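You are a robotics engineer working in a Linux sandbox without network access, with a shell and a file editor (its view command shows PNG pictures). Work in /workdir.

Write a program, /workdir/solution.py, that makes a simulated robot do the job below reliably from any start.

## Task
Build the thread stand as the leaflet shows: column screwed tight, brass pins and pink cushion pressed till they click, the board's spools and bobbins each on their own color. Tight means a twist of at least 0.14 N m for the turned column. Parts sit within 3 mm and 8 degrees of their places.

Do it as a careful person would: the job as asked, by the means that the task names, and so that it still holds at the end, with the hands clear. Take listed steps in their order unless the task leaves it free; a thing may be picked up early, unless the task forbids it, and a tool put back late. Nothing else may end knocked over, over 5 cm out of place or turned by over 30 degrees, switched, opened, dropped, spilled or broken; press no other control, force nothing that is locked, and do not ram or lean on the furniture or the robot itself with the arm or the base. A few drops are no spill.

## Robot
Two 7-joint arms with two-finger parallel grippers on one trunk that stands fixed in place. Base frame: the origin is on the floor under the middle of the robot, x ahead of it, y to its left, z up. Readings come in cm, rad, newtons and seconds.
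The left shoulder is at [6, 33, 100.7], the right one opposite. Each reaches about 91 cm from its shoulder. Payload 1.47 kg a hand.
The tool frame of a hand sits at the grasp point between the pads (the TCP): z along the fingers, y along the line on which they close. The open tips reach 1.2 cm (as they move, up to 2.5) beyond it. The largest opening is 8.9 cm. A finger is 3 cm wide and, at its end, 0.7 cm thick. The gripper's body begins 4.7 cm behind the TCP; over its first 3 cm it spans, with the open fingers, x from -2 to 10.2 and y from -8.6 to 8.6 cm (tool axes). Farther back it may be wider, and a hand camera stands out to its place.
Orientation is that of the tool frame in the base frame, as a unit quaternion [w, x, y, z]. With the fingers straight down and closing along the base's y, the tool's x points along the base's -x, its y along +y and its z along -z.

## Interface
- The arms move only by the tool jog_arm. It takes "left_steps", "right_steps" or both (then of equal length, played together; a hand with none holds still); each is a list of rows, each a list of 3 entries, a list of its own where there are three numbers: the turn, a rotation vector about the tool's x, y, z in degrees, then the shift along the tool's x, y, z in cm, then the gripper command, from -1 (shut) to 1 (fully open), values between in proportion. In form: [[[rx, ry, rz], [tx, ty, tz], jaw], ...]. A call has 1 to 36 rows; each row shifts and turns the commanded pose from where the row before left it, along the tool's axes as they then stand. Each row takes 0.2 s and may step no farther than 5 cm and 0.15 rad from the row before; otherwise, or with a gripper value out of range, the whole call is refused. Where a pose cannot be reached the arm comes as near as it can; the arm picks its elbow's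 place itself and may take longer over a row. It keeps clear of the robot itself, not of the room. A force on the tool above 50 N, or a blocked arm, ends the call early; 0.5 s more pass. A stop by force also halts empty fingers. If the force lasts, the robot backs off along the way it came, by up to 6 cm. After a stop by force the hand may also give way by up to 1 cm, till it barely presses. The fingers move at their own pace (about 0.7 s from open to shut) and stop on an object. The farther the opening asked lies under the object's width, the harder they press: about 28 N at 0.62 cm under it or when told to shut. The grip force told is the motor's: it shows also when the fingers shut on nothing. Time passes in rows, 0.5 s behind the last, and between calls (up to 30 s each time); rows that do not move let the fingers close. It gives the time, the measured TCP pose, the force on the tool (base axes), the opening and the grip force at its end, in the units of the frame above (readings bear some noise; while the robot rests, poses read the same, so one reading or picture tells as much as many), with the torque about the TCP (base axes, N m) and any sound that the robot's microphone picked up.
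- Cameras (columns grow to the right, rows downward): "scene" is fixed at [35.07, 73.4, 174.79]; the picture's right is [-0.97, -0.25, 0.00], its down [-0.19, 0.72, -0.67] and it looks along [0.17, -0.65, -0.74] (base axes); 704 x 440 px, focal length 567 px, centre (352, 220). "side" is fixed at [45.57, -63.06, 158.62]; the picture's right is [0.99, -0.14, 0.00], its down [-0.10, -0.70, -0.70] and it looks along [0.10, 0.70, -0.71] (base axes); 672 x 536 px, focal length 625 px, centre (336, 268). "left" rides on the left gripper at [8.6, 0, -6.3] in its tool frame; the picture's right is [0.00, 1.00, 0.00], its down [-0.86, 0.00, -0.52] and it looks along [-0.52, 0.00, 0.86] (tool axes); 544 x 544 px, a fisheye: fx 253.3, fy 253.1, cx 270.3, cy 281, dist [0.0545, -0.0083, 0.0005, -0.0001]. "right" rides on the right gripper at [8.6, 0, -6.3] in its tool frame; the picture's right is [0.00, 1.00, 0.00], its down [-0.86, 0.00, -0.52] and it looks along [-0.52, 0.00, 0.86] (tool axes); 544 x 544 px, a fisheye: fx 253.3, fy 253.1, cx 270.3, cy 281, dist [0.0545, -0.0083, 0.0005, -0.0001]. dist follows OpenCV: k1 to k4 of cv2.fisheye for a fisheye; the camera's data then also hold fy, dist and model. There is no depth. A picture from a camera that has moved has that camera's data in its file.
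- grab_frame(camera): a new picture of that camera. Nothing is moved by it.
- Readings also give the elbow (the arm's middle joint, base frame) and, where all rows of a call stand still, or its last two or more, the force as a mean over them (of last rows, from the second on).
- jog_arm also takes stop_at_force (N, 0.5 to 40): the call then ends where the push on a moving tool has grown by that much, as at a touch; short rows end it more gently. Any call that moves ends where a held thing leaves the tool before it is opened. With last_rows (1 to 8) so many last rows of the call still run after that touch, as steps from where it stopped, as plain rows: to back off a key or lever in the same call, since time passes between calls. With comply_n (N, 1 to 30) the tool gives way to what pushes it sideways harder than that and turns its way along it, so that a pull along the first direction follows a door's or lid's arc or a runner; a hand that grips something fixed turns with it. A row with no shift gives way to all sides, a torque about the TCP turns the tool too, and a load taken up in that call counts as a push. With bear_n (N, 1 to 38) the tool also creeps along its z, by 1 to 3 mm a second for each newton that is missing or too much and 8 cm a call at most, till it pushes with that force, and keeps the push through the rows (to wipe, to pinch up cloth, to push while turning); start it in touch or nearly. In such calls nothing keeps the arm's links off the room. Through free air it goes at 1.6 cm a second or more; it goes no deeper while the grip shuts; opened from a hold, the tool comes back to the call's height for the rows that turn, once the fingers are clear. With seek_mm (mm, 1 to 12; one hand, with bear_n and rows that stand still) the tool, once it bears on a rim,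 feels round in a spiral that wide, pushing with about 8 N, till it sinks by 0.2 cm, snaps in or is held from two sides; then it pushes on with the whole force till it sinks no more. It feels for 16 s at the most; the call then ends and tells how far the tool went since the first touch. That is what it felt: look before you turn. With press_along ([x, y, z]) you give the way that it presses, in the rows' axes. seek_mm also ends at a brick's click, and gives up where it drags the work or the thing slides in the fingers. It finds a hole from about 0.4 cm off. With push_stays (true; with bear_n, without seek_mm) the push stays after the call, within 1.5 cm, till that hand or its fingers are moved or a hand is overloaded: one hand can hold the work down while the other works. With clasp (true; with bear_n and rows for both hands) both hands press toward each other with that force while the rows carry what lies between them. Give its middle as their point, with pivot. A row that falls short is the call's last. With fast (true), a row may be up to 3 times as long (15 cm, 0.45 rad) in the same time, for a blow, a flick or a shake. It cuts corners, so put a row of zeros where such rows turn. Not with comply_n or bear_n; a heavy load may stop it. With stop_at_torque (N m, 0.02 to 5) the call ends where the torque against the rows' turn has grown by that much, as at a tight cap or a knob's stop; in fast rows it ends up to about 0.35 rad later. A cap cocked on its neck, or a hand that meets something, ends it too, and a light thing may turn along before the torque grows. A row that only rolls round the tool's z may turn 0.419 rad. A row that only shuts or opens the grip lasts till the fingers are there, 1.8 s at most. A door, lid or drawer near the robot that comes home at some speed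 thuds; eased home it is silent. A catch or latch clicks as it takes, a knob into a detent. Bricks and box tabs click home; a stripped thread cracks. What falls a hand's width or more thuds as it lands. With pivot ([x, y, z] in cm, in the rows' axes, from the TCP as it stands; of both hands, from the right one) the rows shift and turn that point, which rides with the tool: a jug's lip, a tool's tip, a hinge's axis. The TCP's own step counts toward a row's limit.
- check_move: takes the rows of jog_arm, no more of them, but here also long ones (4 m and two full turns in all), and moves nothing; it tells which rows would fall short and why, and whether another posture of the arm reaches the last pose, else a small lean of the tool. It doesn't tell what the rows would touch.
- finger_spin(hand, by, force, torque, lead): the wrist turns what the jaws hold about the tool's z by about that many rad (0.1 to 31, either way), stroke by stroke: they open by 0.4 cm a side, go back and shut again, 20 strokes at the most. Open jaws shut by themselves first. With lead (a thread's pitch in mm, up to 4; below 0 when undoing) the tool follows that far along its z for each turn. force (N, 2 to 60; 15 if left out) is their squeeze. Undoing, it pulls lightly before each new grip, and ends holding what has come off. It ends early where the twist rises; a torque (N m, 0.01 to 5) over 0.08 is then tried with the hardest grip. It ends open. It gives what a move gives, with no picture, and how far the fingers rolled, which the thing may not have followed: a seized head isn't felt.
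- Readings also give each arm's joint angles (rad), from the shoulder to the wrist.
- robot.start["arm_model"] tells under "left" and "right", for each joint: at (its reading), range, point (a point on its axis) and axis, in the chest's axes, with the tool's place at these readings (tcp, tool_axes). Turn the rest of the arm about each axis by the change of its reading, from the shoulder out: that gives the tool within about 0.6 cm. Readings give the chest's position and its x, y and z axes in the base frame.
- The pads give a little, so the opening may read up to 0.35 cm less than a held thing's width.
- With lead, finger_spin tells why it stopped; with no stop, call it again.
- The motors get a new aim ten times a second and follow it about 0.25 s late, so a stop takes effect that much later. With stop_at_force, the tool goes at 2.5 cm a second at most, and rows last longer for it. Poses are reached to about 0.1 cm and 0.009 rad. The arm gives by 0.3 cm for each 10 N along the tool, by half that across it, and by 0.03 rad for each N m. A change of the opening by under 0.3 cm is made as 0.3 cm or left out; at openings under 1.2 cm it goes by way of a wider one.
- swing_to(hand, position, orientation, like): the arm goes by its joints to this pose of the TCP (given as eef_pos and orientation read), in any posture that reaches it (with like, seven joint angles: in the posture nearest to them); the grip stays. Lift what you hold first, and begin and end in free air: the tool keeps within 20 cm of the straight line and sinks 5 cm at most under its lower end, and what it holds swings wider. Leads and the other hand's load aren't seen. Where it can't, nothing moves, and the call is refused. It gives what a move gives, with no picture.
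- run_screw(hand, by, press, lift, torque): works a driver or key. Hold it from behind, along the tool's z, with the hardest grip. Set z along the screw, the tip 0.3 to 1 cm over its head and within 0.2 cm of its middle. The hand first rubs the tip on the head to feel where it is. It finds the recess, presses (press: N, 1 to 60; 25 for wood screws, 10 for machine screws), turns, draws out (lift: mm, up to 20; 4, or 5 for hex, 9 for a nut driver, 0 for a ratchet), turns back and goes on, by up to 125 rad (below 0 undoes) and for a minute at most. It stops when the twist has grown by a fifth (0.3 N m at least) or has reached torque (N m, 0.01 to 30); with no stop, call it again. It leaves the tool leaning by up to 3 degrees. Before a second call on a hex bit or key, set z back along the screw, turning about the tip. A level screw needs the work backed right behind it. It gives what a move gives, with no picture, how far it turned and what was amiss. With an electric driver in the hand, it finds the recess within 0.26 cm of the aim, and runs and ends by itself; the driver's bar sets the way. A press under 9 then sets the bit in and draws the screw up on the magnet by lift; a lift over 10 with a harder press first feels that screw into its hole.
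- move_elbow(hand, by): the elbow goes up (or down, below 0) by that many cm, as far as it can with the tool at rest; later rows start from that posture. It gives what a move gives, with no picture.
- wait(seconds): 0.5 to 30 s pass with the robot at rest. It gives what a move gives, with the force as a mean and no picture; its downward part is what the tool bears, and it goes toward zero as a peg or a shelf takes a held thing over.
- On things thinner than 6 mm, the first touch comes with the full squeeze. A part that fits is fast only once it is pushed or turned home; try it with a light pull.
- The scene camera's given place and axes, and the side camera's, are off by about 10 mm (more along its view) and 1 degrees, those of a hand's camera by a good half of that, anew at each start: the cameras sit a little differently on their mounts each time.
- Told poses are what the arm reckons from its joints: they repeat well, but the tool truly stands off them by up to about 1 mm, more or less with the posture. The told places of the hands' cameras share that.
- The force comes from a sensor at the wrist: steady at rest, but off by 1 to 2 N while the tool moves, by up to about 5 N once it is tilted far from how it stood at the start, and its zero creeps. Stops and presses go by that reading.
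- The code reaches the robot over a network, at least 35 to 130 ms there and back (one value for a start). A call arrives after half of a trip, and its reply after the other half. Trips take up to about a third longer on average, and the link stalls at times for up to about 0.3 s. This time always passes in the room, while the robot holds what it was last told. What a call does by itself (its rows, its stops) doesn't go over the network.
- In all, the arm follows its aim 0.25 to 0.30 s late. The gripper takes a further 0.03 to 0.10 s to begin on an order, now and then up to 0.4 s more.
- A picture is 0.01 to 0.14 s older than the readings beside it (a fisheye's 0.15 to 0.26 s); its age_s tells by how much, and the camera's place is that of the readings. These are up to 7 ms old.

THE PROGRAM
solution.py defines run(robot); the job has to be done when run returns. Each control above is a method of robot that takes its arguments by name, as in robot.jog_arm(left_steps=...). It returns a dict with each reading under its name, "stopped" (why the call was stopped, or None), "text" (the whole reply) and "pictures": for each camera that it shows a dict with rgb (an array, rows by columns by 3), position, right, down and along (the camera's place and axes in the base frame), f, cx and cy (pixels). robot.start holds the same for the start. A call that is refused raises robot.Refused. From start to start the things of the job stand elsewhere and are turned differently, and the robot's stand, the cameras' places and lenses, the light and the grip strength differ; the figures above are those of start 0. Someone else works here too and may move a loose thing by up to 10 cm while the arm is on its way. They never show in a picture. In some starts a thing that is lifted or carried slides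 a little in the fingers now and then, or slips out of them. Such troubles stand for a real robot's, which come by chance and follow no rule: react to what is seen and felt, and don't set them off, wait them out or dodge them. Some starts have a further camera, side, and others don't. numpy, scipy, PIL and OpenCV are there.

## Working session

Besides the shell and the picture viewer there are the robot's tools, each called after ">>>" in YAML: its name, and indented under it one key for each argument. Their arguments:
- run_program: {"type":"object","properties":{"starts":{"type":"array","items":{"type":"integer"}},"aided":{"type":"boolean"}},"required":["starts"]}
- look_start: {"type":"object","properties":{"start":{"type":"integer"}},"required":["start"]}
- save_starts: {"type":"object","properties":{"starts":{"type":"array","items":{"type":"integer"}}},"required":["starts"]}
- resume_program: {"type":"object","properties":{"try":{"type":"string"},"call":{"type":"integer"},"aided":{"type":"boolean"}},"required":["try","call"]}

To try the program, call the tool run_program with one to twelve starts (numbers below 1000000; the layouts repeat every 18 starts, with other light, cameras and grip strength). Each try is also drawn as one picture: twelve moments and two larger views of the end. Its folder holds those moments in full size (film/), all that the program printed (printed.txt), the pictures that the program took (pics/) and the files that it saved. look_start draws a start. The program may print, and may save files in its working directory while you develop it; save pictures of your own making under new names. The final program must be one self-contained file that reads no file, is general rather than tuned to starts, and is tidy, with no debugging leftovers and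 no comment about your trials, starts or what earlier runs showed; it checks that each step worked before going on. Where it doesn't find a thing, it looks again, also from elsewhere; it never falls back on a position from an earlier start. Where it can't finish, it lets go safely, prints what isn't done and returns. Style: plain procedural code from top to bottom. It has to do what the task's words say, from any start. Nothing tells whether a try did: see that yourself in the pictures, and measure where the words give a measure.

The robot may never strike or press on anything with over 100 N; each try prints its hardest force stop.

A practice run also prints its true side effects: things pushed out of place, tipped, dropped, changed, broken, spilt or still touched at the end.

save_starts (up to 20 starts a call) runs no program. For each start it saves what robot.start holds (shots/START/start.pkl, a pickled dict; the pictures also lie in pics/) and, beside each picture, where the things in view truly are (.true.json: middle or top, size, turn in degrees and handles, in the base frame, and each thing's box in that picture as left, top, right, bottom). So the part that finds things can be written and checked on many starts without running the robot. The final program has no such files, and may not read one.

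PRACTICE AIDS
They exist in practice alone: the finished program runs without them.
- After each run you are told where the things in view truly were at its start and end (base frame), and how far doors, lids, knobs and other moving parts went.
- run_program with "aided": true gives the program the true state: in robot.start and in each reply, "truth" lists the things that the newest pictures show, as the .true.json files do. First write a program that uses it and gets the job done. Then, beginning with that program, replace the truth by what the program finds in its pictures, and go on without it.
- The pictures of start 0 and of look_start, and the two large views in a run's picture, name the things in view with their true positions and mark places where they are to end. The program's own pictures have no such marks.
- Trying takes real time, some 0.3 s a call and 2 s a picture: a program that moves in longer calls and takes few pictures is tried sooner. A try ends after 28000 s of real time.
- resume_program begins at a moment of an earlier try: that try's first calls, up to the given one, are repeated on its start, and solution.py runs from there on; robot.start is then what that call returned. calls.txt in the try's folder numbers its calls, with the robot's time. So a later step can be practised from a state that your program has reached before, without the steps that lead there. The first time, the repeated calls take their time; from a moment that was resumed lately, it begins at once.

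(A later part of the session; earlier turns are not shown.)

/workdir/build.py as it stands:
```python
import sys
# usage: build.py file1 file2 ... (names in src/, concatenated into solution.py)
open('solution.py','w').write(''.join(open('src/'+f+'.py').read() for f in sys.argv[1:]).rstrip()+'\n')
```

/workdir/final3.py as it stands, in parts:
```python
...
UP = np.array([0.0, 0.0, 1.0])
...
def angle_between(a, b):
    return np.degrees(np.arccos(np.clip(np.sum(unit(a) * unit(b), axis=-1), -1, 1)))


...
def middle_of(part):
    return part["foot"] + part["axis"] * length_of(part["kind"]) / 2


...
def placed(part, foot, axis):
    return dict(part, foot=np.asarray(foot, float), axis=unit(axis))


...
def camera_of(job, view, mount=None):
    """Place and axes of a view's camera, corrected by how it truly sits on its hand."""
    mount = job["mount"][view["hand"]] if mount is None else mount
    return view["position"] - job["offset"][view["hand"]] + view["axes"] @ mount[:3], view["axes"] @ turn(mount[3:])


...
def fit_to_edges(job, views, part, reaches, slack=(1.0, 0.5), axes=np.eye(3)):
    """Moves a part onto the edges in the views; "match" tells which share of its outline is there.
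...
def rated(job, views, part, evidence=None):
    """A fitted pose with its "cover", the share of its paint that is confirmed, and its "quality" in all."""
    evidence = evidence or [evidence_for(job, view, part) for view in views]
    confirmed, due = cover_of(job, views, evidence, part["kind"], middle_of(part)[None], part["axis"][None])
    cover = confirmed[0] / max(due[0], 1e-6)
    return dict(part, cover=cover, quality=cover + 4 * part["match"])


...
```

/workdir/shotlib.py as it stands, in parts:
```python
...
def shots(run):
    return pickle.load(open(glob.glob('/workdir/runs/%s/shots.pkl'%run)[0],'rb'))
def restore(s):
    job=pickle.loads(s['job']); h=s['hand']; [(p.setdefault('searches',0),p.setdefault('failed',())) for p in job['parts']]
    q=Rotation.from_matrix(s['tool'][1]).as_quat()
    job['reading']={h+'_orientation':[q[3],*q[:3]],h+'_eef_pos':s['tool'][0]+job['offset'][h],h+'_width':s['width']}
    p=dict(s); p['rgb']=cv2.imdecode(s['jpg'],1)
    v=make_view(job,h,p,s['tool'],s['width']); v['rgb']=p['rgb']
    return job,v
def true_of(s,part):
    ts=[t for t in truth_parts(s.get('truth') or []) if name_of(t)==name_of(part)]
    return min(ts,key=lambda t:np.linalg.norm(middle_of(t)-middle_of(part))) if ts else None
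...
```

View /workdir/v/s140.png

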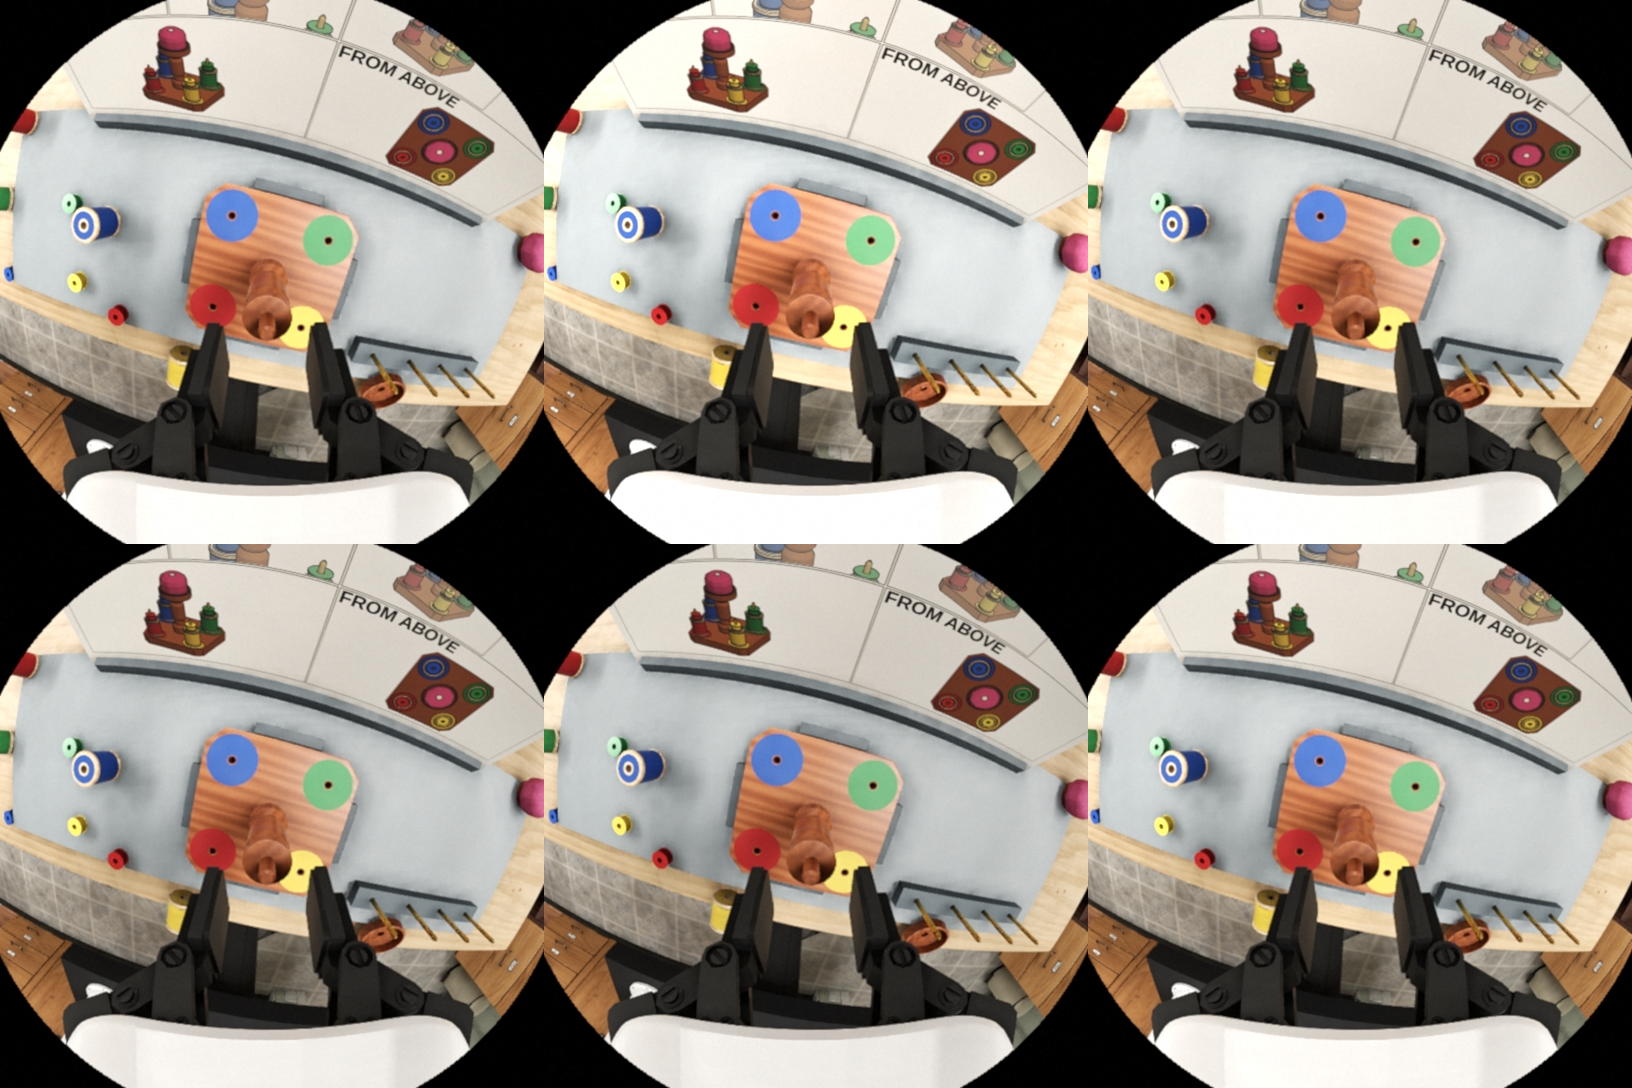

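```bash
cd /workdir && cat dev.sh && ls src && cat src/x_dev.py 2>/dev/null | head -120; cat shotlib.py
```

```text
python build.py a_head b_hand c_look c_parts d_plan e_survey f_steps x_truth x_debug "$@" && python undefined.py
a_head.py
b_hand.py
c_look.py
c_parts.py
d_plan.py
e_survey.py
f_steps.py
x_debug.py
x_drop.py
x_mech.py
x_probe.py
x_resume.py
x_survey.py
x_truth.py
import pickle,sys,glob,os,time
import numpy as np, cv2
np.set_printoptions(precision=2,suppress=True,linewidth=200)
for f in 'a_head b_hand c_look c_parts d_plan e_survey f_steps x_truth'.split(): exec(open('/workdir/src/%s.py'%f).read())
def shots(run):
    return pickle.load(open(glob.glob('/workdir/runs/%s/shots.pkl'%run)[0],'rb'))
def restore(s):
    job=pickle.loads(s['job']); h=s['hand']; [(p.setdefault('searches',0),p.setdefault('failed',())) for p in job['parts']]
    q=Rotation.from_matrix(s['tool'][1]).as_quat()
    job['reading']={h+'_orientation':[q[3],*q[:3]],h+'_eef_pos':s['tool'][0]+job['offset'][h],h+'_width':s['width']}
    p=dict(s); p['rgb']=cv2.imdecode(s['jpg'],1)
    v=make_view(job,h,p,s['tool'],s['width']); v['rgb']=p['rgb']
    return job,v
def true_of(s,part):
    ts=[t for t in truth_parts(s.get('truth') or []) if name_of(t)==name_of(part)]
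    return min(ts,key=lambda t:np.linalg.norm(middle_of(t)-middle_of(part))) if ts else None
def outline(job,v,im,part,col=(0,255,0),k=1,o=(0,0)):
    cam=camera_of(job,v); fr=frame_along(part['axis'])
    pts,_=outline_of(part['kind'],(cam[0]-part['foot'])@fr)
    for x,y in project(v,cam,part['foot']+pts@fr.T): cv2.circle(im,(int((x+.5-o[0])*k),int((y+.5-o[1])*k)),1,col,-1)
def crop(job,v,parts,half=90,k=1.6,centre=None):
    c=project(v,camera_of(job,v),middle_of(parts[0]) if centre is None else centre); o=np.clip(c-half,0,544-2*half).astype(int)
    im=cv2.resize(v['rgb'][o[1]:o[1]+2*half,o[0]:o[0]+2*half,::-1],None,fx=k,fy=k,interpolation=cv2.INTER_CUBIC)
    for p,col in zip(parts,[(0,255,0),(255,0,255),(0,255,255)]): outline(job,v,im,p,col,k,o)
    return im
def sheet(ims,name,cols=5):
    ims=ims+[0*ims[0]]*(-len(ims)%cols)
    cv2.imwrite('/workdir/v/'+name,np.vstack([np.hstack(ims[i:i+cols]) for i in range(0,len(ims),cols)]))
def views_in(S,a,b):
    """views of the shots with call numbers a..b, made with the job of the last one"""
    L=[s for s in S if a<=s['n']<=b]; job,_=restore(L[-1]); V=[]; T=[]
    for s in L:
        p=dict(s); p['rgb']=cv2.imdecode(s['jpg'],1); v=make_view(job,s['hand'],p,s['tool'],s['width']); v['rgb']=p['rgb']; V.append(v)
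        for t in truth_parts(s.get('truth') or []):
            if not any(name_of(u)==name_of(t) and np.linalg.norm(middle_of(u)-middle_of(t))<.5 for u in T): T.append(t)
    return job,V,T
def paint_crop(job,v,centre,name,half,k):
    c=project(v,camera_of(job,v),centre); o=np.clip(c-half,0,544-2*half).astype(int)
    return cv2.cvtColor(cv2.resize(v['paint'][name][o[1]:o[1]+2*half,o[0]:o[0]+2*half],None,fx=k,fy=k),cv2.COLOR_GRAY2BGR)
```

```bash
cd /workdir && sed -n 1,343p src/c_parts.py
```

```text
# ---------------------------------------------------------------- finding the parts

@functools.cache
def shape_of(kind):
    """A kind's profile with the outward normals of its stretches, and a map of what is solid."""
    corners = np.array([row[:2] for row in PROFILES[kind]], float)
    steps = np.diff(corners, axis=0)
    solid = np.zeros((600, 200), np.uint8)
    cv2.fillPoly(solid, [np.round((corners + (0, 0.2)) * 50).astype(np.int32)], 1)
    return dict(corners=corners, normals=unit(steps[:, ::-1] * (1, -1)), lengths=np.linalg.norm(steps, axis=1),
                paints=[row[2] for row in PROFILES[kind][:-1]], solid=cv2.erode(solid, np.ones((5, 5), np.uint8)) > 0)


def outline_of(kind, eye):
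    """Points and tangents of the edges that show from an eye, all in the part's own frame."""
    shape = shape_of(kind)
    corners, normals, paints = shape["corners"], shape["normals"], shape["paints"]
    points, tangents = [], []
    for i in range(1, len(normals)):
        outward = ring(int(np.clip(corners[i, 0] * 18, 10, 40)))
        circle = corners[i, 0] * outward + corners[i, 1] * UP
        before, after = (np.sum((n[0] * outward + n[1] * UP) * (eye - circle), axis=1) > 0
                         for n in normals[i - 1:i + 1])
        marked = paints[i - 1] != paints[i] or normals[i - 1] @ normals[i] < 0.4
        keep = (before | after) if marked else (before != after)
        points.append(circle[keep])
        tangents.append(np.cross(UP, outward)[keep])
    for (r0, z0), (r1, z1), (out, up), length in zip(corners, corners[1:], normals, shape["lengths"]):
        cosine = (r0 - up * (eye[2] - z0) / out) / max(np.hypot(*eye[:2]), 1e-6) if abs(out) > 0.05 else 2
        for side in (-1, 1) if abs(cosine) < 1 and length > 0.4 else ():
            angle = np.arctan2(eye[1], eye[0]) + side * np.arccos(cosine)
            ends = np.array([(r * np.cos(angle), r * np.sin(angle), z) for r, z in ((r0, z0), (r1, z1))])
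            count = int(length / 0.3)
            points.append(ends[0] + (ends[1] - ends[0]) * (np.arange(count)[:, None] + 0.5) / count)
            tangents.append(np.tile(unit(ends[1] - ends[0]), (count, 1)))
    points, tangents = np.concatenate(points), np.concatenate(tangents)
    sight = points[:, None] + unit(eye - points)[:, None] * np.geomspace(0.12, 10, 28)[:, None]
    cells = np.stack([np.hypot(sight[..., 0], sight[..., 1]), sight[..., 2] + 0.2], axis=-1) * 50
    seen = ~pixel_values(shape["solid"], cells).any(axis=1)
    return points[seen], tangents[seen]


@functools.cache
def surface_of(kind):
    """Patches of a kind's painted surface: points (from its middle), normals with areas, paints."""
    shape = shape_of(kind)
    grain = np.sqrt(radius_of(kind) * length_of(kind)) / 3.2
    points, normals, paints = [], [], []
    for a, b, normal, length, paint in zip(shape["corners"], shape["corners"][1:], shape["normals"],
                                           shape["lengths"], shape["paints"]):
        rows = int(np.ceil(length / grain))
        for row in range(rows if paint and length > 0.2 else 0):
            radius, height = a + (b - a) * (row + 0.5) / rows
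            outward = ring(max(4, int(2 * np.pi * radius / grain))) @ turn(len(points) * UP)
            area = 2 * np.pi * radius * length / rows / len(outward) * (3 if paint in ("dark", "white") else 1)
            points.append(radius * outward + (height - length_of(kind) / 2) * UP)
            normals.append((normal[0] * outward + normal[1] * UP) * area)
            paints += [paint] * len(outward)
    return np.concatenate(points).astype(np.float32), np.concatenate(normals).astype(np.float32), np.array(paints)


def paint_of(part):
    return part.get("colour") or dict(pin="brass", cushion="pink").get(part["kind"], "wood")


def blot(job, view, points):
    """The pixels that a convex body through these points covers."""
    mask = np.zeros(view["shape"], np.uint8)
    pixels = project(view, camera_of(job, view), points)
    cv2.fillConvexPoly(mask, cv2.convexHull(np.clip(pixels, -999, 999).round().astype(np.int32)), 1)
    return cv2.dilate(mask, np.ones((3, 3), np.uint8)) > 0


def evidence_for(job, view, part):
    """For each paint of a part, how far each pixel speaks for the part (1) or against it (-1)."""
    evidence = {}
    eye = camera_of(job, view)[0]
    others = [(other, blot(job, view, part_balls(other)[:, :3])) for other in other_parts(job, part)
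              if np.linalg.norm(middle_of(other) - eye) < 60]
    for name in set(surface_of(part["kind"])[2]):
        paint = paint_of(part) if name == "own" else name
        share = view["paint"][paint].astype(np.float32) / 255
        known = np.zeros(view["shape"], bool)
        dot = HOLES.get("yellow" if paint == "brass" else paint)
        if dot:
            known |= blot(job, view, on_base(job, (*dot, 0) + (DOT_RADIUS + 0.15) * ring(24)))
        if paint == "wood":
            plate = np.clip(9.5 * ring(48), -6.6, 6.6)[:, None] - np.outer((0, 2), UP)
            known |= blot(job, view, on_stand(job, plate).reshape(-1, 3))
            for hole in HOLES.values():
                known &= ~blot(job, view, on_base(job, (*hole, 0) + (DOT_RADIUS - 0.3) * ring(24)))
        for other, covered in others:
            if paint_of(other) == paint or {paint_of(other), paint} in ({"wood", "pink"}, {"yellow", "brass"}):
                known |= covered
        against = (1 - share) * (0.3 if paint in ("dark", "white", "brass") else 1)
        if part["kind"] == "bobbin":
            against *= 1 - 0.8 * (view["paint"]["white"] > 127)
        evidence[name] = (share * ~known - against) * view["clear"]
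    return evidence


def past_column(job, eye, points):
    """Which points the column, once it is screwed in, doesn't hide from an eye above it."""
    if not any(part["kind"] == "column" and part["done"] for part in job["parts"]):
        return True
    sight, top = points - eye, (on_base(job, (0, 0, 8.3)) - eye).astype(points.dtype)
    under_top = top[2] / np.minimum(sight[..., 2], -1e-3)
    nearest = np.clip(sight[..., :2] @ top[:2] / (sight[..., 0] ** 2 + sight[..., 1] ** 2 + 1e-6), under_top, 1)
    return (under_top > 1) | (np.hypot(nearest * sight[..., 0] - top[0], nearest * sight[..., 1] - top[1]) > 1.25)


def cover_of(job, views, evidence, kind, middles, axes):
    """For poses of a part: how much of its paint the views confirm, and how much they should show."""
    points, normals, paints = surface_of(kind)
    frames = frame_along(axes).astype(np.float32).transpose(0, 2, 1)
    points, normals = middles[:, None].astype(np.float32) + points @ frames, normals @ frames
    confirmed, due = np.zeros(len(middles)), np.zeros(len(middles))
    for view, maps in zip(views, evidence):
        camera = [a.astype(np.float32) for a in camera_of(job, view)]
        sight = camera[0] - points
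        size = np.maximum(np.einsum("nmi,nmi->nm", normals, sight), 0) / np.einsum("nmi,nmi->nm", sight, sight) ** 1.25
        size, pixels = size * past_column(job, camera[0], points), project(view, camera, points)
        due += (size * pixel_values(view["clear"], pixels)).sum(axis=1)
        for name, image in maps.items():
            confirmed += (size[:, paints == name] * pixel_values(image, pixels[:, paints == name])).sum(axis=1)
    return confirmed, due


def on_leaflet(x, y):
    return (x > LEAFLET["foot"][0] - 0.5) & (np.abs(y) < LEAFLET["half_width"])


def likely_places(job, views, evidence, part, count):
    """The places on and about the board at which the views agree most on the part's paint.

    Wood hardly shows on the base, so a wooden part that was lost is always looked for there too.
    """
    name = "own" if "colour" in part else paint_of(part)
    x, y, z = np.meshgrid(np.arange(-15, 24, 0.4), np.arange(-50, 50, 0.4), np.arange(-2.6, 3.6, 0.6), indexing="ij")
    grid = on_stand(job, np.stack([x, y, z], axis=-1)).astype(np.float32)
    votes, voters = np.zeros(x.shape, np.float32), np.zeros(x.shape, np.float32)
    for view, maps in zip(views, evidence):
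        camera = [a.astype(np.float32) for a in camera_of(job, view)]
        pixels = project(view, camera, grid)
        weight = pixel_values(view["clear"], pixels) / np.sum((grid - camera[0]) ** 2, axis=-1) ** 2 * 25 ** 4
        weight *= past_column(job, camera[0], grid)
        votes += weight * np.maximum(pixel_values(maps[name], pixels), 0)
        voters += weight
    blur = (0.4, 0.4, 2.0) if part["kind"] == "pin" else min(radius_of(part["kind"]), 1.5) * np.array([1.4, 1.4, 0.9])
    votes = ndimage.gaussian_filter((votes / (voters + 0.3)) ** 2, blur)
    votes[on_leaflet(x, y) | (np.hypot(x - WOOL_CONE["foot"][0], y - WOOL_CONE["foot"][1]) < 6)] = 0
    if part["kind"] == "pin":
        votes[box_distance(np.stack([x, y, 0 * z - 1], axis=-1), RACK) < 0] *= 6
    places = list(on_base(job, 3 * ring(4))) if name == "wood" and "was" in part else []
    for _ in range(count):
        best = np.unravel_index(votes.argmax(), votes.shape)
        if votes[best] > 0.02:
            places.append(grid[best].astype(float))
        votes[np.hypot(x - x[best], y - y[best]) < 3.5] = 0
    return places


def views_of(job, views, point, count=6):
    """The views that show a point best."""
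    eyes = [camera_of(job, view) for view in views]
    seen = [(np.linalg.norm(eye[0] - point), i) for i, (view, eye) in enumerate(zip(views, eyes))
            if pixel_values(view["clear"], project(view, eye, point + 0.8 * ring(4))).any()]
    return [i for distance, i in sorted(seen)[:count] if distance < 2 * min(seen)[0] + 4]


def at_rest(job, part, middles, axes):
    """These middles of a part, raised or lowered till it lies on the fixtures or on top of a standing part."""
    kind = part["kind"]
    rims = part_balls(dict(kind=kind, axis=UP, foot=-length_of(kind) / 2 * UP))[:, :3]
    points = in_stand(job, middles[:, None] + rims @ frame_along(axes).transpose(0, 2, 1))
    floor = np.full(points.shape[:-1], TABLE[2][1])
    for box in FIXTURES:
        over = np.all([(points[..., i] > box[i][0] + 0.35) & (points[..., i] < box[i][1] - 0.35)
                       for i in (0, 1)], axis=0)
        if kind == "pin" and box is RACK:
            over &= np.abs(axes[:, 2:]) < 0.95
        floor[over] = np.maximum(floor[over], box[2][1])
    for other in other_parts(job, part):
        if abs(other["axis"][2]) > 0.95 and "pin" not in (kind, other["kind"]):
            over = np.linalg.norm((middles - middle_of(other))[:, :2], axis=1) < radius_of(other["kind"])
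            floor[over] = np.maximum(floor[over], in_stand(job, middle_of(other))[2] + length_of(other["kind"]) / 2)
    return middles + (floor - points[..., 2]).max(axis=1)[:, None] * UP


def poses_by_paint(job, views, evidence, part, place):
    """Distinct poses near a place that explain the paint in the views, the best first."""
    rng, kind = np.random.default_rng(0), part["kind"]
    axes = np.concatenate([[UP] * 3, ring(16), unit(ring(6) + 2 * UP), unit(ring(6) + 0.7 * UP), [-UP]])
    middles = np.tile(place, (len(axes), 1))
    for step, tilt, tries in ((0.6, 0, 30), (0.35, 0.15, 16), (0.2, 0.12, 20), (0.12, 0.08, 24), (0.06, 0.04, 24)):
        moves = rng.normal(size=(3, len(axes), tries, 3)) * (np.arange(tries) > 0)[:, None]
        middles = middles[:, None] + step * (moves[0] + moves[1] * axes[:, None] * length_of(kind) / 3)
        axes = unit(axes[:, None] + moves[2] * tilt * (np.arange(tries) % 2)[:, None]).reshape(-1, 3)
        middles = at_rest(job, part, middles.reshape(-1, 3), axes)
        scores = cover_of(job, views, evidence, kind, middles, axes)[0].reshape(-1, tries)
        order = np.argsort(-scores.max(axis=1))[:max(8, len(scores) * 2 // 3)]
        middles, axes = (a.reshape(-1, tries, 3)[order, scores[order].argmax(axis=1)] for a in (middles, axes))
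    poses, least = [], max(0.5 * scores.max(), 0)
    for middle, axis, score in zip(middles, axes, scores[order].max(axis=1)):
        for way in (1,) if KINDS[kind]["two_way"] else (1, -1):
            likeness = [pose["axis"] @ axis * way for pose in poses]
            if max(np.abs(likeness) if KINDS[kind]["two_way"] else likeness, default=0) < 0.96 and score > least:
                poses.append(placed(part, middle - way * axis * length_of(kind) / 2, way * axis))
    return poses[:4]


def in_sight(job, eye, points):
    """Which points neither a fixture nor the column hides from an eye."""
    start, ends = in_stand(job, eye), in_stand(job, points) + 0.1 * UP
    crossings = (np.array(FIXTURES) - start[:, None]) / (ends - start + 1e-9)[:, None, :, None]
    enter, leave = crossings.min(axis=3).max(axis=2), crossings.max(axis=3).min(axis=2)
    return ~((enter < leave) & (enter > 0) & (enter < 1)).any(axis=1) & past_column(job, eye, points)


def edge_marks(job, view, part, reach):
    """The part's outline in its own frame, with the nearest edges of a view, their normals and weights.

    Near a camera the normals are shortened, so that a misfit of 1 stays about a millimetre.
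    """
    camera, frame = camera_of(job, view), frame_along(part["axis"])
    points, tangents = outline_of(part["kind"], (camera[0] - part["foot"]) @ frame)
    pixels, normals = normals_of(view, camera, part["foot"] + points @ frame.T, tangents @ frame.T)
    clear = pixel_values(view["clear"], pixels) & in_sight(job, camera[0], part["foot"] + points @ frame.T)
    if not clear.any():
        return view, points[:0], pixels[:0], normals[:0], np.zeros(0)
    scale = max(1, 0.085 * view["focal"][0] / np.linalg.norm(camera[0] - middle_of(part)))
    edges, strength = nearest_edges(view, pixels[clear], normals[clear], reach * scale)
    return view, points[clear], edges, normals[clear] / scale, np.clip(strength / 0.3 - 0.2, 0, 1)


def fit_to_edges(job, views, part, reaches, slack=(1.0, 0.5), axes=np.eye(3)):
    """Moves a part onto the edges in the views; "match" tells which share of its outline is there.

    slack is how far its place (cm) and its axis (rad) are in doubt beforehand, along the given axes.
    """
    half = length_of(part["kind"]) / 2 * UP
    first = part

    def moved(values):
        frame = turn(values[3:] @ frame_along(part["axis"]).T[:2]) @ frame_along(part["axis"])
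        return middle_of(part) + values[:3], frame

    def misfits(values):
        middle, frame = moved(values)
        seen = [np.sum((project(view, camera_of(job, view), middle + (points - half) @ frame.T) - edges) * normals,
                       axis=1) for view, points, edges, normals, _ in marks]
        return np.concatenate(seen + [2 * (middle - middle_of(first)) @ axes / slack[0],
                                      2 * (frame[:, 2] - first["axis"]) @ axes / slack[1]])

    for reach in reaches:
        marks = [edge_marks(job, view, part, reach) for view in views]
        strength = np.concatenate([mark[4] for mark in marks])
        values = np.zeros(5)
        offsets = misfits(values)
        slopes = np.array([misfits(nudge) - offsets for nudge in np.eye(5) * 1e-3]).T / 1e-3
        for _ in range(5):
            left = (offsets + slopes @ values)[:-6]
            weights = np.sqrt(np.r_[strength / (1 + (left / (0.3 * reach)) ** 2), np.ones(6)])
            values = np.linalg.lstsq(slopes * weights[:, None], -offsets * weights, rcond=None)[0]
        middle, frame = moved(values)
        part = placed(part, middle - frame @ half, frame[:, 2])
    return dict(part, match=np.sum(strength * np.exp(-(left / 0.8) ** 2)) / max(len(left), 20), outline=len(left))


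def fit_resting(job, views, part, reaches):
    """Fits a part to the edges; it stands or lies level unless it overhangs or a tilt fits clearly better."""
    kind = part["kind"]
    free = fit_to_edges(job, views, part, reaches)
    standing = abs(free["axis"][2]) > 0.7
    level = UP * np.sign(free["axis"][2]) if standing else unit(free["axis"] * (1, 1, 0))
    if kind == "column" and not standing:
        level = unit(level - 0.025 * UP)
    middle = at_rest(job, part, middle_of(free)[None], level[None])[0]
    if angle_between(level, free["axis"]) > min(15 / radius_of(kind), 20) or abs(middle[2] - middle_of(free)[2]) > 0.7:
        return free
    pose = placed(free, middle - level * length_of(kind) / 2, level)
    if scene_distance(job, np.r_[middle[:2], part_balls(pose)[:, 2].min()], other_parts(job, part)) > 0.6:
        return free
    pose = fit_to_edges(job, views, pose, (3, 2, 1.5), ((1, 1, 0.01), 0.001 if standing else (0.5, 0.5, 0.001)))
    return pose if pose["match"] > free["match"] - 0.1 else free


def rated(job, views, part, evidence=None):
    """A fitted pose with its "cover", the share of its paint that is confirmed, and its "quality" in all."""
    evidence = evidence or [evidence_for(job, view, part) for view in views]
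    confirmed, due = cover_of(job, views, evidence, part["kind"], middle_of(part)[None], part["axis"][None])
    cover = confirmed[0] / max(due[0], 1e-6)
    return dict(part, cover=cover, quality=cover + 4 * part["match"])


def best_pose(poses, least):
    """The best of these rated poses, or None if none is better than the least quality asked."""
    return max((pose for pose in poses if pose["quality"] > least), key=lambda pose: pose["quality"], default=None)


def best_along(job, views, evidence, part):
    """The best place of a thin part along its own axis, which its edges alone hardly tell."""
    poses = [placed(part, part["foot"] + step * part["axis"], part["axis"]) for step in np.arange(-1.6, 1.7, 0.2)]
    poses = [rated(job, views, fit_to_edges(job, views, pose, (1.5,), (0.05, 0.01)), evidence) for pose in poses]
    return max(poses, key=lambda pose: pose["quality"] + pose["cover"])


def is_borne(job, part):
    """Whether a pose rests on the fixtures or on another part; a slanting pin has to lean with its upper half."""
    middle, points = middle_of(part), part_balls(part)[:, :3]
    slants = part["kind"] == "pin" and 0.25 < abs(part["axis"][2]) < 0.95
    lift = at_rest(job, part, middle[None], part["axis"][None])[0, 2] - middle[2]
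    gaps = scene_distance(job, points[points[:, 2] > middle[2] - 0.3] if slants else points, other_parts(job, part))
    rests = gaps.min() < 0.4 or (lift > -0.8 and not slants)
    x, y, _ = in_stand(job, middle)
    return x > TABLE[0][0] - 0.5 and not on_leaflet(x, y) and lift < 0.8 and rests


def locate(job, views, part):
    """The part as the views show it, or None.

    Many an edge resembles a fallen pin, so that has to show clearly, and a standing one goes before it.
    """
    evidence, found = [evidence_for(job, view, part) for view in views], []
    for place in likely_places(job, views, evidence, part, 7 if part["kind"] == "pin" and "was" in part else 5):
        chosen = views_of(job, views, place)
        near, maps = [views[i] for i in chosen], [evidence[i] for i in chosen]
        for pose in poses_by_paint(job, near, maps, part, place) if len(near) > 1 else ():
            pose = rated(job, near, fit_resting(job, near, pose, (3, 3, 2, 1.5)), maps)
            if part["kind"] == "pin" and abs(pose["axis"][2]) < 0.99 and pose["quality"] > GONE:
                pose = rated(job, near, fit_resting(job, near, best_along(job, near, maps, pose), (1.5,)), maps)
            fallen_pin = part["kind"] == "pin" and abs(pose["axis"][2]) < 0.97
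            match, cover = (0.37, 0.3) if fallen_pin else (0.18, 0)
            if pose["match"] > match and pose["cover"] > cover and pose["quality"] > FOUND and is_borne(job, pose):
                found.append((pose["quality"] - 0.5 * fallen_pin, pose))
    best = max(found, key=lambda entry: entry[0], default=(0, None))[1]
    if best is not None and KINDS[part["kind"]]["two_way"] and best["axis"] @ (UP + 0.3 * part.get("axis", UP)) < 0:
        best = reversed_part(best)
    return best
```

```bash
cd /workdir && cat src/x_debug.py | head -150; cat src/x_resume.py | head -40; ls runs/039_start140; ls *.py | tr '\n' ' '
```

```text
# ======================================================== DEV ONLY
import time as _time, pickle as _pickle, traceback as _tb
np.set_printoptions(precision=2, suppress=True, linewidth=200)
_LOG=open('log.txt','w'); _D=[0]; _J={}; _N=[0]; _SHOTS=[]; _T0=_time.time()
def log(*a):
    j=_J.get('job'); print('%4d %6.1f'%(_N[0],j['reading']['time'] if j else 0),' '*_D[0],*a,file=_LOG,flush=True)
def _short(v):
    j=_J.get('job')
    if isinstance(v,dict) and 'robot' in v: return ''
    if isinstance(v,dict) and 'score' in v: return 'plan(%s %s %.1f w%.2f+%.1f slant %d lean %d roll %d %s)'%(v['hand'],name_of(v['part']),v['score'],v['width'],v['opening']-v['width'],np.degrees(np.arctan2(v['part']['axis']@v['frame'][:,0],-v['part']['axis']@v['frame'][:,2])),angle_between(v['frame'][:,2],-UP),np.degrees(coordinates(j,v['hand'],v['position'],v['frame'])[5]),'final' if v['seat'] else 'RELAY')
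    if isinstance(v,dict) and 'kind' in v: return name_of(v)+(' %s %s'%(in_stand(j,middle_of(v)),v['axis']) if 'foot' in v else '')+(' m%.2f c%.2f'%(v['match'],v.get('cover',9)) if 'match' in v else '')
    if isinstance(v,dict): return '{}'
    if isinstance(v,(list,tuple)): return '[%d]'%len(v)+(_short(v[0]) if len(v) and isinstance(v[0],dict) and 'score' in v[0] else '')
    if isinstance(v,np.ndarray): return str(v) if v.size<7 else ''
    if isinstance(v,float): return '%.2f'%v
    return str(v)
def _trace(name,enter=True,only_fail=False):
    f=globals()[name]
    def g(*a,**k):
        if enter: log('>',name,*[_short(x) for x in a])
        _D[0]+=1; _J.setdefault('stack',[]).append(name)
        try: r=f(*a,**k)
        finally: _D[0]-=1; _J['stack'].pop()
        if not only_fail or r is None or r is False: log('<',name,*([] if enter else [_short(x) for x in a]),'=',_short(r))
        return r
    globals()[name]=g
class _Robot:
    def __init__(s,r): s.r=r; s.start=r.start; s.Refused=r.Refused
    def __getattr__(s,n):
        def f(**k):
            _N[0]+=1; r=getattr(s.r,n)(**k)
            if n=='grab_frame':
                j=_J['job']; h=k['camera']; _J['truth']=r.get('truth')
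                p=dict(r['pictures'][h]); p['jpg']=cv2.imencode('.jpg',p.pop('rgb'),[cv2.IMWRITE_JPEG_QUALITY,97,cv2.IMWRITE_JPEG_SAMPLING_FACTOR,cv2.IMWRITE_JPEG_SAMPLING_FACTOR_444])[1]
                p.update(hand=h,n=_N[0],stack=list(_J['stack']),tool=pose_of(j,h),width=width_of(j,h),truth=r.get('truth'),job=_pickle.dumps({a:b for a,b in j.items() if a not in('robot','reading')})); _SHOTS.append(p)
            elif n=='check_move':
                if 'short' in r['text']: log('REFUSED',r['text'].split('(',1)[-1][:70])
            else:
                h=k.get('hand') or ('left' if 'left_steps' in k else 'right'); st=_J['stack'][-1] if _J['stack'] else ''
                if r.get('heard') or (r['stopped'] and st not in('tap',)) or st in('press','slide_down','twist_home','touch'):
                    log('  .',st,np.array(r[h+'_eef_pos']),'F',np.array(r[h+'_force']),'T',np.array(r[h+'_wrist_torque']),'w',r[h+'_width'],r[h+'_gripper_force'],r.get('heard',''),(r['stopped'] or '').split(': ')[-1][:60])
                if 'short' in r['text']: log('  SHORT',[l for l in r['text'].split('\n') if 'short' in l])
            return r
        return f
def _true_error(part):
    ts=[t for t in truth_parts(_J.get('truth') or []) if name_of(t)==name_of(part)]
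    if not ts: return ''
    t=min(ts,key=lambda t:np.linalg.norm(middle_of(t)-middle_of(part)))
    return 'true-est %s tilt %.0f'%(middle_of(t)-middle_of(part),angle_between(t['axis'],UP))
_new_job=new_job
def new_job(robot):
    _J['stack']=[]; _J['job']=_new_job(_Robot(robot)); return _J['job']
_tap=tap
def tap(job,hand,start,frame,*a):
    n=_N[0]; _J['stack'].append('tap'); r=_tap(job,hand,start,frame,*a); _J['stack'].pop()
    log('tap aim',start-_J['home'],'end',r-_J['home'],'F',np.array(job['reading'][hand+'_force'])-_J['f0'],'' if job['reading']['stopped'] else 'free','again%d'%(_N[0]-n-2)*(_N[0]-n>2)); return r
_feel=feel_in
def feel_in(job,hand,home,frame,seat):
    _J['home']=home; _J['f0']=force_on(job,hand); log('lean %d'%angle_between(frame[:,2],-UP),'x',frame[:,0]); return _feel(job,hand,home,frame,seat)
_fl=feel_length
def feel_length(job,hand,home,frame,seat):
    _J['home']=home; _J['f0']=force_on(job,hand); r=_fl(job,hand,home,frame,seat); log('longer',None if r is None else (r-home)[2]); return r
_check=has_slid
def has_slid(job,hand):
    a=held_part(job,hand); r=_check(job,hand)
    b=held_part(job,hand); log('hold',job['load'][hand]['foot'],job['load'][hand]['axis'],'SLID %s %.1f'%(middle_of(b)-middle_of(a),angle_between(a['axis'],b['axis'])) if r else '',_true_error(b)); return r
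_fos=found_on_seat
def found_on_seat(job,views,part):
    r=_fos(job,views,part); log('on seat',name_of(part),len(views),r,_true_error(placed(part,part['seat']['foot'],UP))); return r
_gb=get_bearings
def get_bearings(job,hand):
    r=_gb(job,hand); log('bearings',hand,job.get('base'),job['mount'][hand],job['offset'][hand]); return r
for _n in 'unwind search look_closer pick seat_part set_down screw_tight press feel_in slide_down touch click_home twist_home has_slid let_go'.split(): _trace(_n)
for _n in 'locate next_plan refit_base do_step'.split(): _trace(_n,False)
for _n in 'travel way_out hover reach_around'.split(): _trace(_n,False,True)
_sa=seen_again
def seen_again(job,views,part,*a,**k):
    r=_sa(job,views,part,*a,**k)
    if r is None or _J['stack'][-1]!='forget_moved': log('seen_again',_short(part),'->',None if r is None else '%s m%.2f c%.2f %s'%(middle_of(r)-middle_of(part),r['match'],r['cover'],_true_error(r)))
    return r
_fm=forget_moved
def forget_moved(*a):
    _J['stack'].append('forget_moved'); r=_fm(*a); _J['stack'].pop(); return r
_fr=follow_route
def follow_route(job,hand,*a):
    r=_fr(job,hand,*a); J=np.array(job['reading'][hand+'_joint angles'])
    if abs(J[4])>1.3 or abs(J[2])>1.7 or abs(J[0])>1.7 or J[5]<-.2: log('joints',hand,J,'loaded' if job['load'][hand] else '')
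    return r
_run=run
def run(robot):
    try: _run(robot)
    except Exception: log(_tb.format_exc()); print('CRASH',_tb.format_exc()[-400:])
    log('end; real %.0f s'%(_time.time()-_T0)); _pickle.dump(_SHOTS,open('shots.pkl','wb'))

import os as _os
def build(job):
    run,n=open('/workdir/resume.txt').read().split()[:2]; n=int(n)
    s=[s for s in _pickle.load(open('/workdir/runs/%s/shots.pkl'%run,'rb')) if s['n']<=n][-1]
    job.update(_pickle.loads(s['job'])); _N[0]=n
    jog(job,'left',still_rows(job,'left',1))
    for p in job['parts']: p['searches']=0
    exec(open('/workdir/resume.txt').read().split('\n',1)[1],globals(),dict(job=job))
def new_job(robot):
    robot.start.setdefault('arm_model',dict(left=dict(point=[[6,33,0]]),right=dict(point=[[6,-33,0]])))
    robot.start.setdefault('chest position',[0,0,100.7])
    _J['stack']=[]; _J['job']=_new_job(_Robot(robot)); return _J['job']
calls.txt
film
film.png
pics
printed.txt
solution.py
build.py cal0.py cam0.py cs.py devlib.py e1.py e10.py e11.py e12.py e13.py e14.py e15.py e2.py e3.py e4.py e5.py e6.py e7.py e8.py e9.py ed.py final1.py final2.py final2_candidate.py final3.py lg.py lsall.py mock.py mock_f1.py mont.py piclib.py shotlib.py shotlib_f1.py slips.py solution.py t.py t1.py t10.py t11.py t114.py t114b.py t2.py t3.py t4.py t5.py t6.py t7.py t8.py t9.py tcol.py tdbg.py tedge.py tempty.py tends.py tfalse.py tfalse2.py tfind.py thold.py tlay.py tlook.py tlying.py tpd.py tpin.py tplan.py tplan_f1.py tpose.py tpress.py tprof.py tprof2.py treg.py troute.py tsearch.py tseat.py tseat_f1.py tsharp.py tslid.py tslid2.py tslid3.py tslid4.py tzoom.py undefined.py 
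```

```bash
cd /workdir && cat > src/x_column.py <<'E'

class _Stop(Exception): pass
_st=screw_tight
def screw_tight(job,column):
    r=_st(job,column)
    raise _Stop()
E
bash dev.sh x_column
```

```text
(no output)
```

>>> run_program:
  starts: [140]
  aided: true

```text
start 140: the program ran to its end; ended at 335 s after 182 calls; force stops 0; side effects: none; picture: runs/040_start140/film.png
truly, at the start (base frame, cm): green wooden spool middle [70.2, 39.0, 88.4], turned -83.0 degrees; green plastic bobbin middle [71.1, 25.4, 87.5], turned 99.0 degrees; red wooden spool middle [79.8, 35.7, 88.9], turned 112.0 degrees; red plastic bobbin middle [60.4, 18.4, 87.5], turned -152.0 degrees; blue wooden spool middle [69.9, 20.7, 88.9], turned 133.0 degrees; blue plastic bobbin middle [60.1, 38.1, 86.6], turned 152.0 degrees; yellow wooden spool middle [56.1, 10.5, 87.5], turned 89.0 degrees; yellow plastic bobbin middle [62.8, 24.0, 87.5], turned 53.0 degrees; cushion collar middle [58.1, -12.7, 87.4], turned 13.0 degrees; turned column middle [69.8, -6.5, 88.3], turned 84.0 degrees; brass pin middle [63.2, -8.5, 90.7], turned -90.0 degrees; brass pin middle [63.2, -13.3, 90.7], turned -90.0 degrees; brass pin middle [63.2, -18.1, 90.7], turned -90.0 degrees; brass pin middle [63.2, -22.9, 90.7], turned -90.0 degrees; pink cushion top middle [80.0, -26.8, 88.9], turned 151.0 degrees
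truly, at the end (base frame, cm): green wooden spool middle [70.3, 39.0, 88.4], turned -82.0 degrees; green plastic bobbin middle [71.1, 25.4, 87.5], turned 99.0 degrees; red wooden spool middle [79.8, 35.7, 88.9], turned 112.0 degrees; red plastic bobbin middle [60.4, 18.4, 87.5], turned -152.0 degrees; blue wooden spool middle [69.9, 20.7, 88.9], turned 133.0 degrees; blue plastic bobbin middle [60.1, 38.1, 86.6], turned 152.0 degrees; yellow wooden spool middle [56.1, 10.5, 87.5], turned 89.0 degrees; yellow plastic bobbin middle [62.8, 24.0, 87.5], turned 53.0 degrees; cushion collar middle [58.1, -12.7, 87.4], turned 13.0 degrees; turned column middle [68.9, 4.0, 94.3], turned 174.0 degrees; brass pin middle [63.2, -8.5, 90.7], turned -90.0 degrees; brass pin middle [63.2, -13.3, 90.7], turned -90.0 degrees; brass pin middle [63.2, -18.1, 90.7], turned -90.0 degrees; brass pin middle [63.2, -22.9, 90.7], turned -90.0 degrees; pink cushion top middle [80.0, -26.8, 88.9], turned 151.0 degrees; thread stand base middle [68.9, 4.0, 88.5], turned -90.0 degrees
CRASH ^^^^^^
  File "solution.py", line 2189, in g
    try: r=f(*a,**k)
           ~^^^^^^^^
  File "solution.py", line 2099, in do_step
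    finish_part(job, part)
    ~~~~~~~~~~~^^^^^^^^^^^
  File "solution.py", line 2078, in finish_part
    part["done"] = screw_tight(job, part)
                   ~~~~~~~~~~~^^^^^^^^^^^
  File "solution.py", line 2266, in screw_tight
    raise _Stop()
<run_path>._Stop
```

```bash
cd /workdir && cp final3.py solution.py; tail -n 48 runs/040_start140/log.txt | head -n 30 | cut -c1-220; cat treg.py | head -50
```

```text
 147  269.2   > pick  plan(right column 3.5 w2.55+1.3 slant -59 lean 30 roll -59 final)
 150  276.2     seen_again column [  2.87 -20.96  -0.52] [-0.71  0.71 -0.  ] -> [ 0.11  0.06 -0.01] m0.69 c1.00 true-est [ 0.05 -0.01 -0.03] tilt 92
 156  284.4   < pick = True
 156  284.4   > seat_part  right {}
 158  290.6    > has_slid  right
 159  290.6     hold [4.59 0.   4.49] [-0.87  0.   -0.5 ]  true-est [-0.1   0.11  0.01] tilt 2
 159  290.6    < has_slid = False
 159  290.6    > feel_in  right [69.19  2.44 95.08]  {}
 159  290.6     lean 60 x [ 0.06 -0.49 -0.87]
 161  297.6     tap aim [0.   0.   3.63] end [ 0.08 -0.08  0.53] F [-0.06  0.41  0.42] free 
 161  297.6    < feel_in = True
 161  297.6    > slide_down  right 95.08 [ 0.66  0.79 -0.92]
 162  297.6       . slide_down [69.3   2.18 95.6 ] F [ 0.6  0.7 -0.8] T [-0.01  0.07  0.09] w 2.51 28.2  
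 163  298.9       . slide_down [69.33  2.09 95.39] F [1.4 0.9 0.1] T [-0.01  0.1   0.11] w 2.51 27.5  the force on the tool changed by as much as was asked; the c
 163  300.4    < slide_down = 0.31
 164  301.7    > let_go  right
 166  304.9    < let_go = column [ 0.04 -0.15  5.47] [ 0. -0.  1.] m0.69 c1.00
 167  304.9    on seat column 1 False true-est [-0.08 -0.04  0.34] tilt 0
 176  321.9    on seat column 3 True true-est [-0.08 -0.04  0.34] tilt 0
 176  321.9   < seat_part = None
 176  321.9   > screw_tight  column [0.  0.  5.4] [0. 0. 1.]
 182  334.9     seen_again column [0.  0.  5.4] [0. 0. 1.] -> None
 182  334.9    < reach_around  left column [68.8   3.99 96.67]  3.85 = None
 182  334.9   < screw_tight = False
 182  334.9  Traceback (most recent call last):
  File "solution.py", line 2258, in run
    try: _run(robot)
         ~~~~^^^^^^^
  File "solution.py", line 2137, in run
    build(job)
# survey regression: treg.py RUN..
from shotlib import *
for run in sys.argv[1:]:
    S=shots(run); first=[s for s in S if not s['stack']][:20]; first=[s for i,s in enumerate(first) if i not in(0,10)]
    job,V,T=views_in(first,0,999); out=[]; t0=time.time()
    for part in missing(job):
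        f=locate(job,V,part)
        if f is None: out.append('MISS '+name_of(part)); continue
        remember(job,f); e=min([np.linalg.norm(middle_of(t)-middle_of(f)) for t in T if name_of(t)==name_of(f)] or [99])
        if e>.25: out.append('%s e%.2f q%.1f'%(name_of(f),e,f['quality']))
    print(run,'%.0fs'%(time.time()-t0),out,flush=True)
```

```bash
cd /workdir && export OMP_NUM_THREADS=1 && cat > tscrew.py <<'E'
from shotlib import *
rows=[]
for f in sorted(glob.glob('runs/0[34]*/shots.pkl')):
    run=f.split('/')[1]
    try: S=shots(run)
    except Exception: continue
    out=[]
    for s in S:
        st=s['stack']
        job=pickle.loads(s['job']); col=[p for p in job['parts'] if p['kind']=='column'][0]
        if col['done'] or 'seat' not in col: continue
        if st and ('screw_tight' in st and st[-1]=='reach_around' or st[-1]=='seat_part'):
            job,v=restore(s); col=[p for p in job['parts'] if p['kind']=='column'][0]
            pose=placed(col,col['seat']['foot']+col['seat']['proud']*UP,UP)
            if st[-1]=='seat_part':
                r=rated(job,[v],fit_to_edges(job,[v],pose,(4,3,2,1.5),((0.1,0.1,0.4),0.03)))
                out.append('seat a%d m%.2f c%.2f d%.2f'%(angle_between(camera_of(job,v)[0]-pose['foot'],UP),r['match'],r['cover'],np.linalg.norm(r['foot']-pose['foot'])))
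            else:
                r=rated(job,[v],fit_to_edges(job,[v],pose,(3,2,1.5),((0.25,0.25,0.04),0.03)))
                t=true_of(s,col)
                out.append('SCREW m%.2f c%.2f q%.2f'%(r['match'],r['cover'],r['quality'])+('' if t is None else ' e0 %.2f e1 %.2f'%(np.linalg.norm((middle_of(t)-middle_of(pose))[:2]),np.linalg.norm((middle_of(t)-middle_of(r))[:2]))))
    if out: print(run,' | '.join(out),flush=True)
E
python tscrew.py
```

```text
030_start0 seat a17 m0.60 c-0.06 d0.07 | SCREW m0.56 c0.18 q2.42 e0 0.13 e1 0.12
030_start13 seat a69 m0.54 c0.77 d0.06 | seat a29 m0.68 c0.42 d0.03 | seat a29 m0.56 c0.39 d0.05 | seat a28 m0.49 c0.33 d0.07 | SCREW m0.63 c0.31 q2.83 e0 0.05 e1 0.09
030_start4 seat a74 m0.67 c0.88 d0.08 | seat a28 m0.68 c0.35 d0.08 | seat a29 m0.44 c0.32 d0.06 | seat a28 m0.43 c0.41 d0.05 | SCREW m0.64 c0.29 q2.85 e0 0.03 e1 0.05
030_start5 seat a70 m0.66 c0.73 d0.04 | seat a28 m0.60 c0.33 d0.06 | seat a29 m0.41 c0.33 d0.11 | seat a27 m0.47 c0.35 d0.09 | SCREW m0.68 c0.38 q3.10 e0 0.11 e1 0.09
030_start8 seat a20 m0.34 c0.19 d0.06 | SCREW m0.66 c0.31 q2.94 e0 0.08 e1 0.15
030_start9 seat a19 m0.56 c0.14 d0.04 | SCREW m0.69 c0.35 q3.10 e0 0.03 e1 0.02
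031_start1 seat a77 m0.62 c0.73 d0.06 | seat a30 m0.70 c0.44 d0.03 | seat a26 m0.45 c0.35 d0.04 | seat a29 m0.47 c0.52 d0.05 | SCREW m0.72 c0.40 q3.29 e0 0.02 e1 0.05
031_start14 seat a76 m0.68 c0.81 d0.07 | seat a30 m0.70 c0.37 d0.05 | seat a27 m0.44 c0.30 d0.03 | seat a29 m0.47 c0.47 d0.06 | SCREW m0.39 c0.11 q1.67 e0 0.06 e1 0.06
031_start17 seat a76 m0.72 c0.81 d0.13 | seat a30 m0.64 c0.37 d0.06 | seat a27 m0.42 c0.31 d0.15 | seat a29 m0.50 c0.43 d0.09 | SCREW m0.71 c0.32 q3.16 e0 0.11 e1 0.17
031_start4 seat a73 m0.58 c0.76 d0.12 | seat a29 m0.67 c0.38 d0.02 | seat a29 m0.42 c0.35 d0.04 | seat a28 m0.39 c0.39 d0.02 | SCREW m0.66 c0.27 q2.89 e0 0.11 e1 0.09
031_start6 seat a16 m0.25 c0.11 d0.08 | seat a29 m0.69 c0.33 d0.03 | seat a28 m0.43 c0.33 d0.07 | seat a29 m0.41 c0.44 d0.05 | SCREW m0.68 c0.29 q2.99 e0 0.04 e1 0.08
031_start9 seat a19 m0.57 c0.12 d0.10 | SCREW m0.68 c0.36 q3.09 e0 0.13 e1 0.08
033_start1 seat a76 m0.62 c0.73 d0.04 | seat a30 m0.71 c0.37 d0.02 | seat a27 m0.43 c0.32 d0.04 | seat a29 m0.46 c0.51 d0.04 | SCREW m0.73 c0.40 q3.34 e0 0.04 e1 0.03
033_start4 seat a73 m0.57 c0.77 d0.10 | seat a28 m0.67 c0.33 d0.04 | seat a28 m0.43 c0.32 d0.08 | seat a28 m0.42 c0.40 d0.07 | SCREW m0.65 c0.24 q2.84 e0 0.03 e1 0.03
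033_start6 seat a16 m0.23 c0.11 d0.05 | seat a29 m0.69 c0.33 d0.05 | seat a28 m0.43 c0.32 d0.07 | seat a28 m0.39 c0.44 d0.05 | SCREW m0.68 c0.28 q2.99 e0 0.05 e1 0.02
033_start9 seat a19 m0.57 c0.15 d0.04 | SCREW m0.69 c0.40 q3.14 e0 0.12 e1 0.06
038_start118 seat a75 m0.60 c0.84 d0.06 | seat a28 m0.64 c0.35 d0.07 | seat a27 m0.52 c0.29 d0.09 | seat a30 m0.46 c0.33 d0.10 | SCREW m0.60 c0.24 q2.65 e0 0.10 e1 0.04
038_start19 seat a73 m0.61 c0.75 d0.16 | seat a28 m0.54 c0.38 d0.06 | seat a28 m0.40 c0.29 d0.08 | seat a29 m0.45 c0.42 d0.04 | SCREW m0.62 c0.36 q2.83 e0 0.05 e1 0.06
038_start20 seat a70 m0.56 c0.69 d0.16 | seat a29 m0.50 c0.38 d0.05 | seat a28 m0.33 c0.31 d0.13 | seat a28 m0.44 c0.40 d0.02 | SCREW m0.62 c0.41 q2.88 e0 0.14 e1 0.13
038_start21 seat a75 m0.57 c0.83 d0.07 | seat a26 m0.68 c0.23 d0.03 | seat a29 m0.64 c0.36 d0.05 | seat a30 m0.61 c0.36 d0.05 | SCREW m0.72 c0.32 q3.19 e0 0.03 e1 0.05
038_start22 seat a80 m0.57 c0.88 d0.10 | seat a30 m0.67 c0.37 d0.09 | seat a26 m0.39 c0.31 d0.05 | seat a30 m0.43 c0.41 d0.04 | SCREW m0.65 c0.26 q2.85 e0 0.02 e1 0.11
038_start24 seat a15 m0.25 c0.14 d0.10 | SCREW m0.67 c0.32 q3.02 e0 0.06 e1 0.08
038_start25 seat a67 m0.60 c0.70 d0.11 | seat a29 m0.66 c0.32 d0.08 | seat a28 m0.35 c0.36 d0.08 | seat a29 m0.46 c0.45 d0.05 | SCREW m0.65 c0.36 q2.98 e0 0.01 e1 0.06
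038_start27 seat a50 m0.54 c0.62 d0.06 | SCREW m0.53 c0.33 q2.46 e0 0.10 e1 0.08
038_start29 seat a16 m0.49 c0.05 d0.13 | SCREW m0.65 c0.23 q2.81 e0 0.04 e1 0.03
038_start30 seat a9 m0.31 c0.00 d0.05 | SCREW m0.52 c0.32 q2.42 e0 0.04 e1 0.03
040_start140 seat a73 m0.72 c0.80 d0.11 | seat a29 m0.56 c0.34 d0.06 | seat a29 m0.51 c0.32 d0.06 | seat a27 m0.52 c0.35 d0.07 | SCREW m0.25 c0.00 q1.00 e0 0.09 e1 0.07
```

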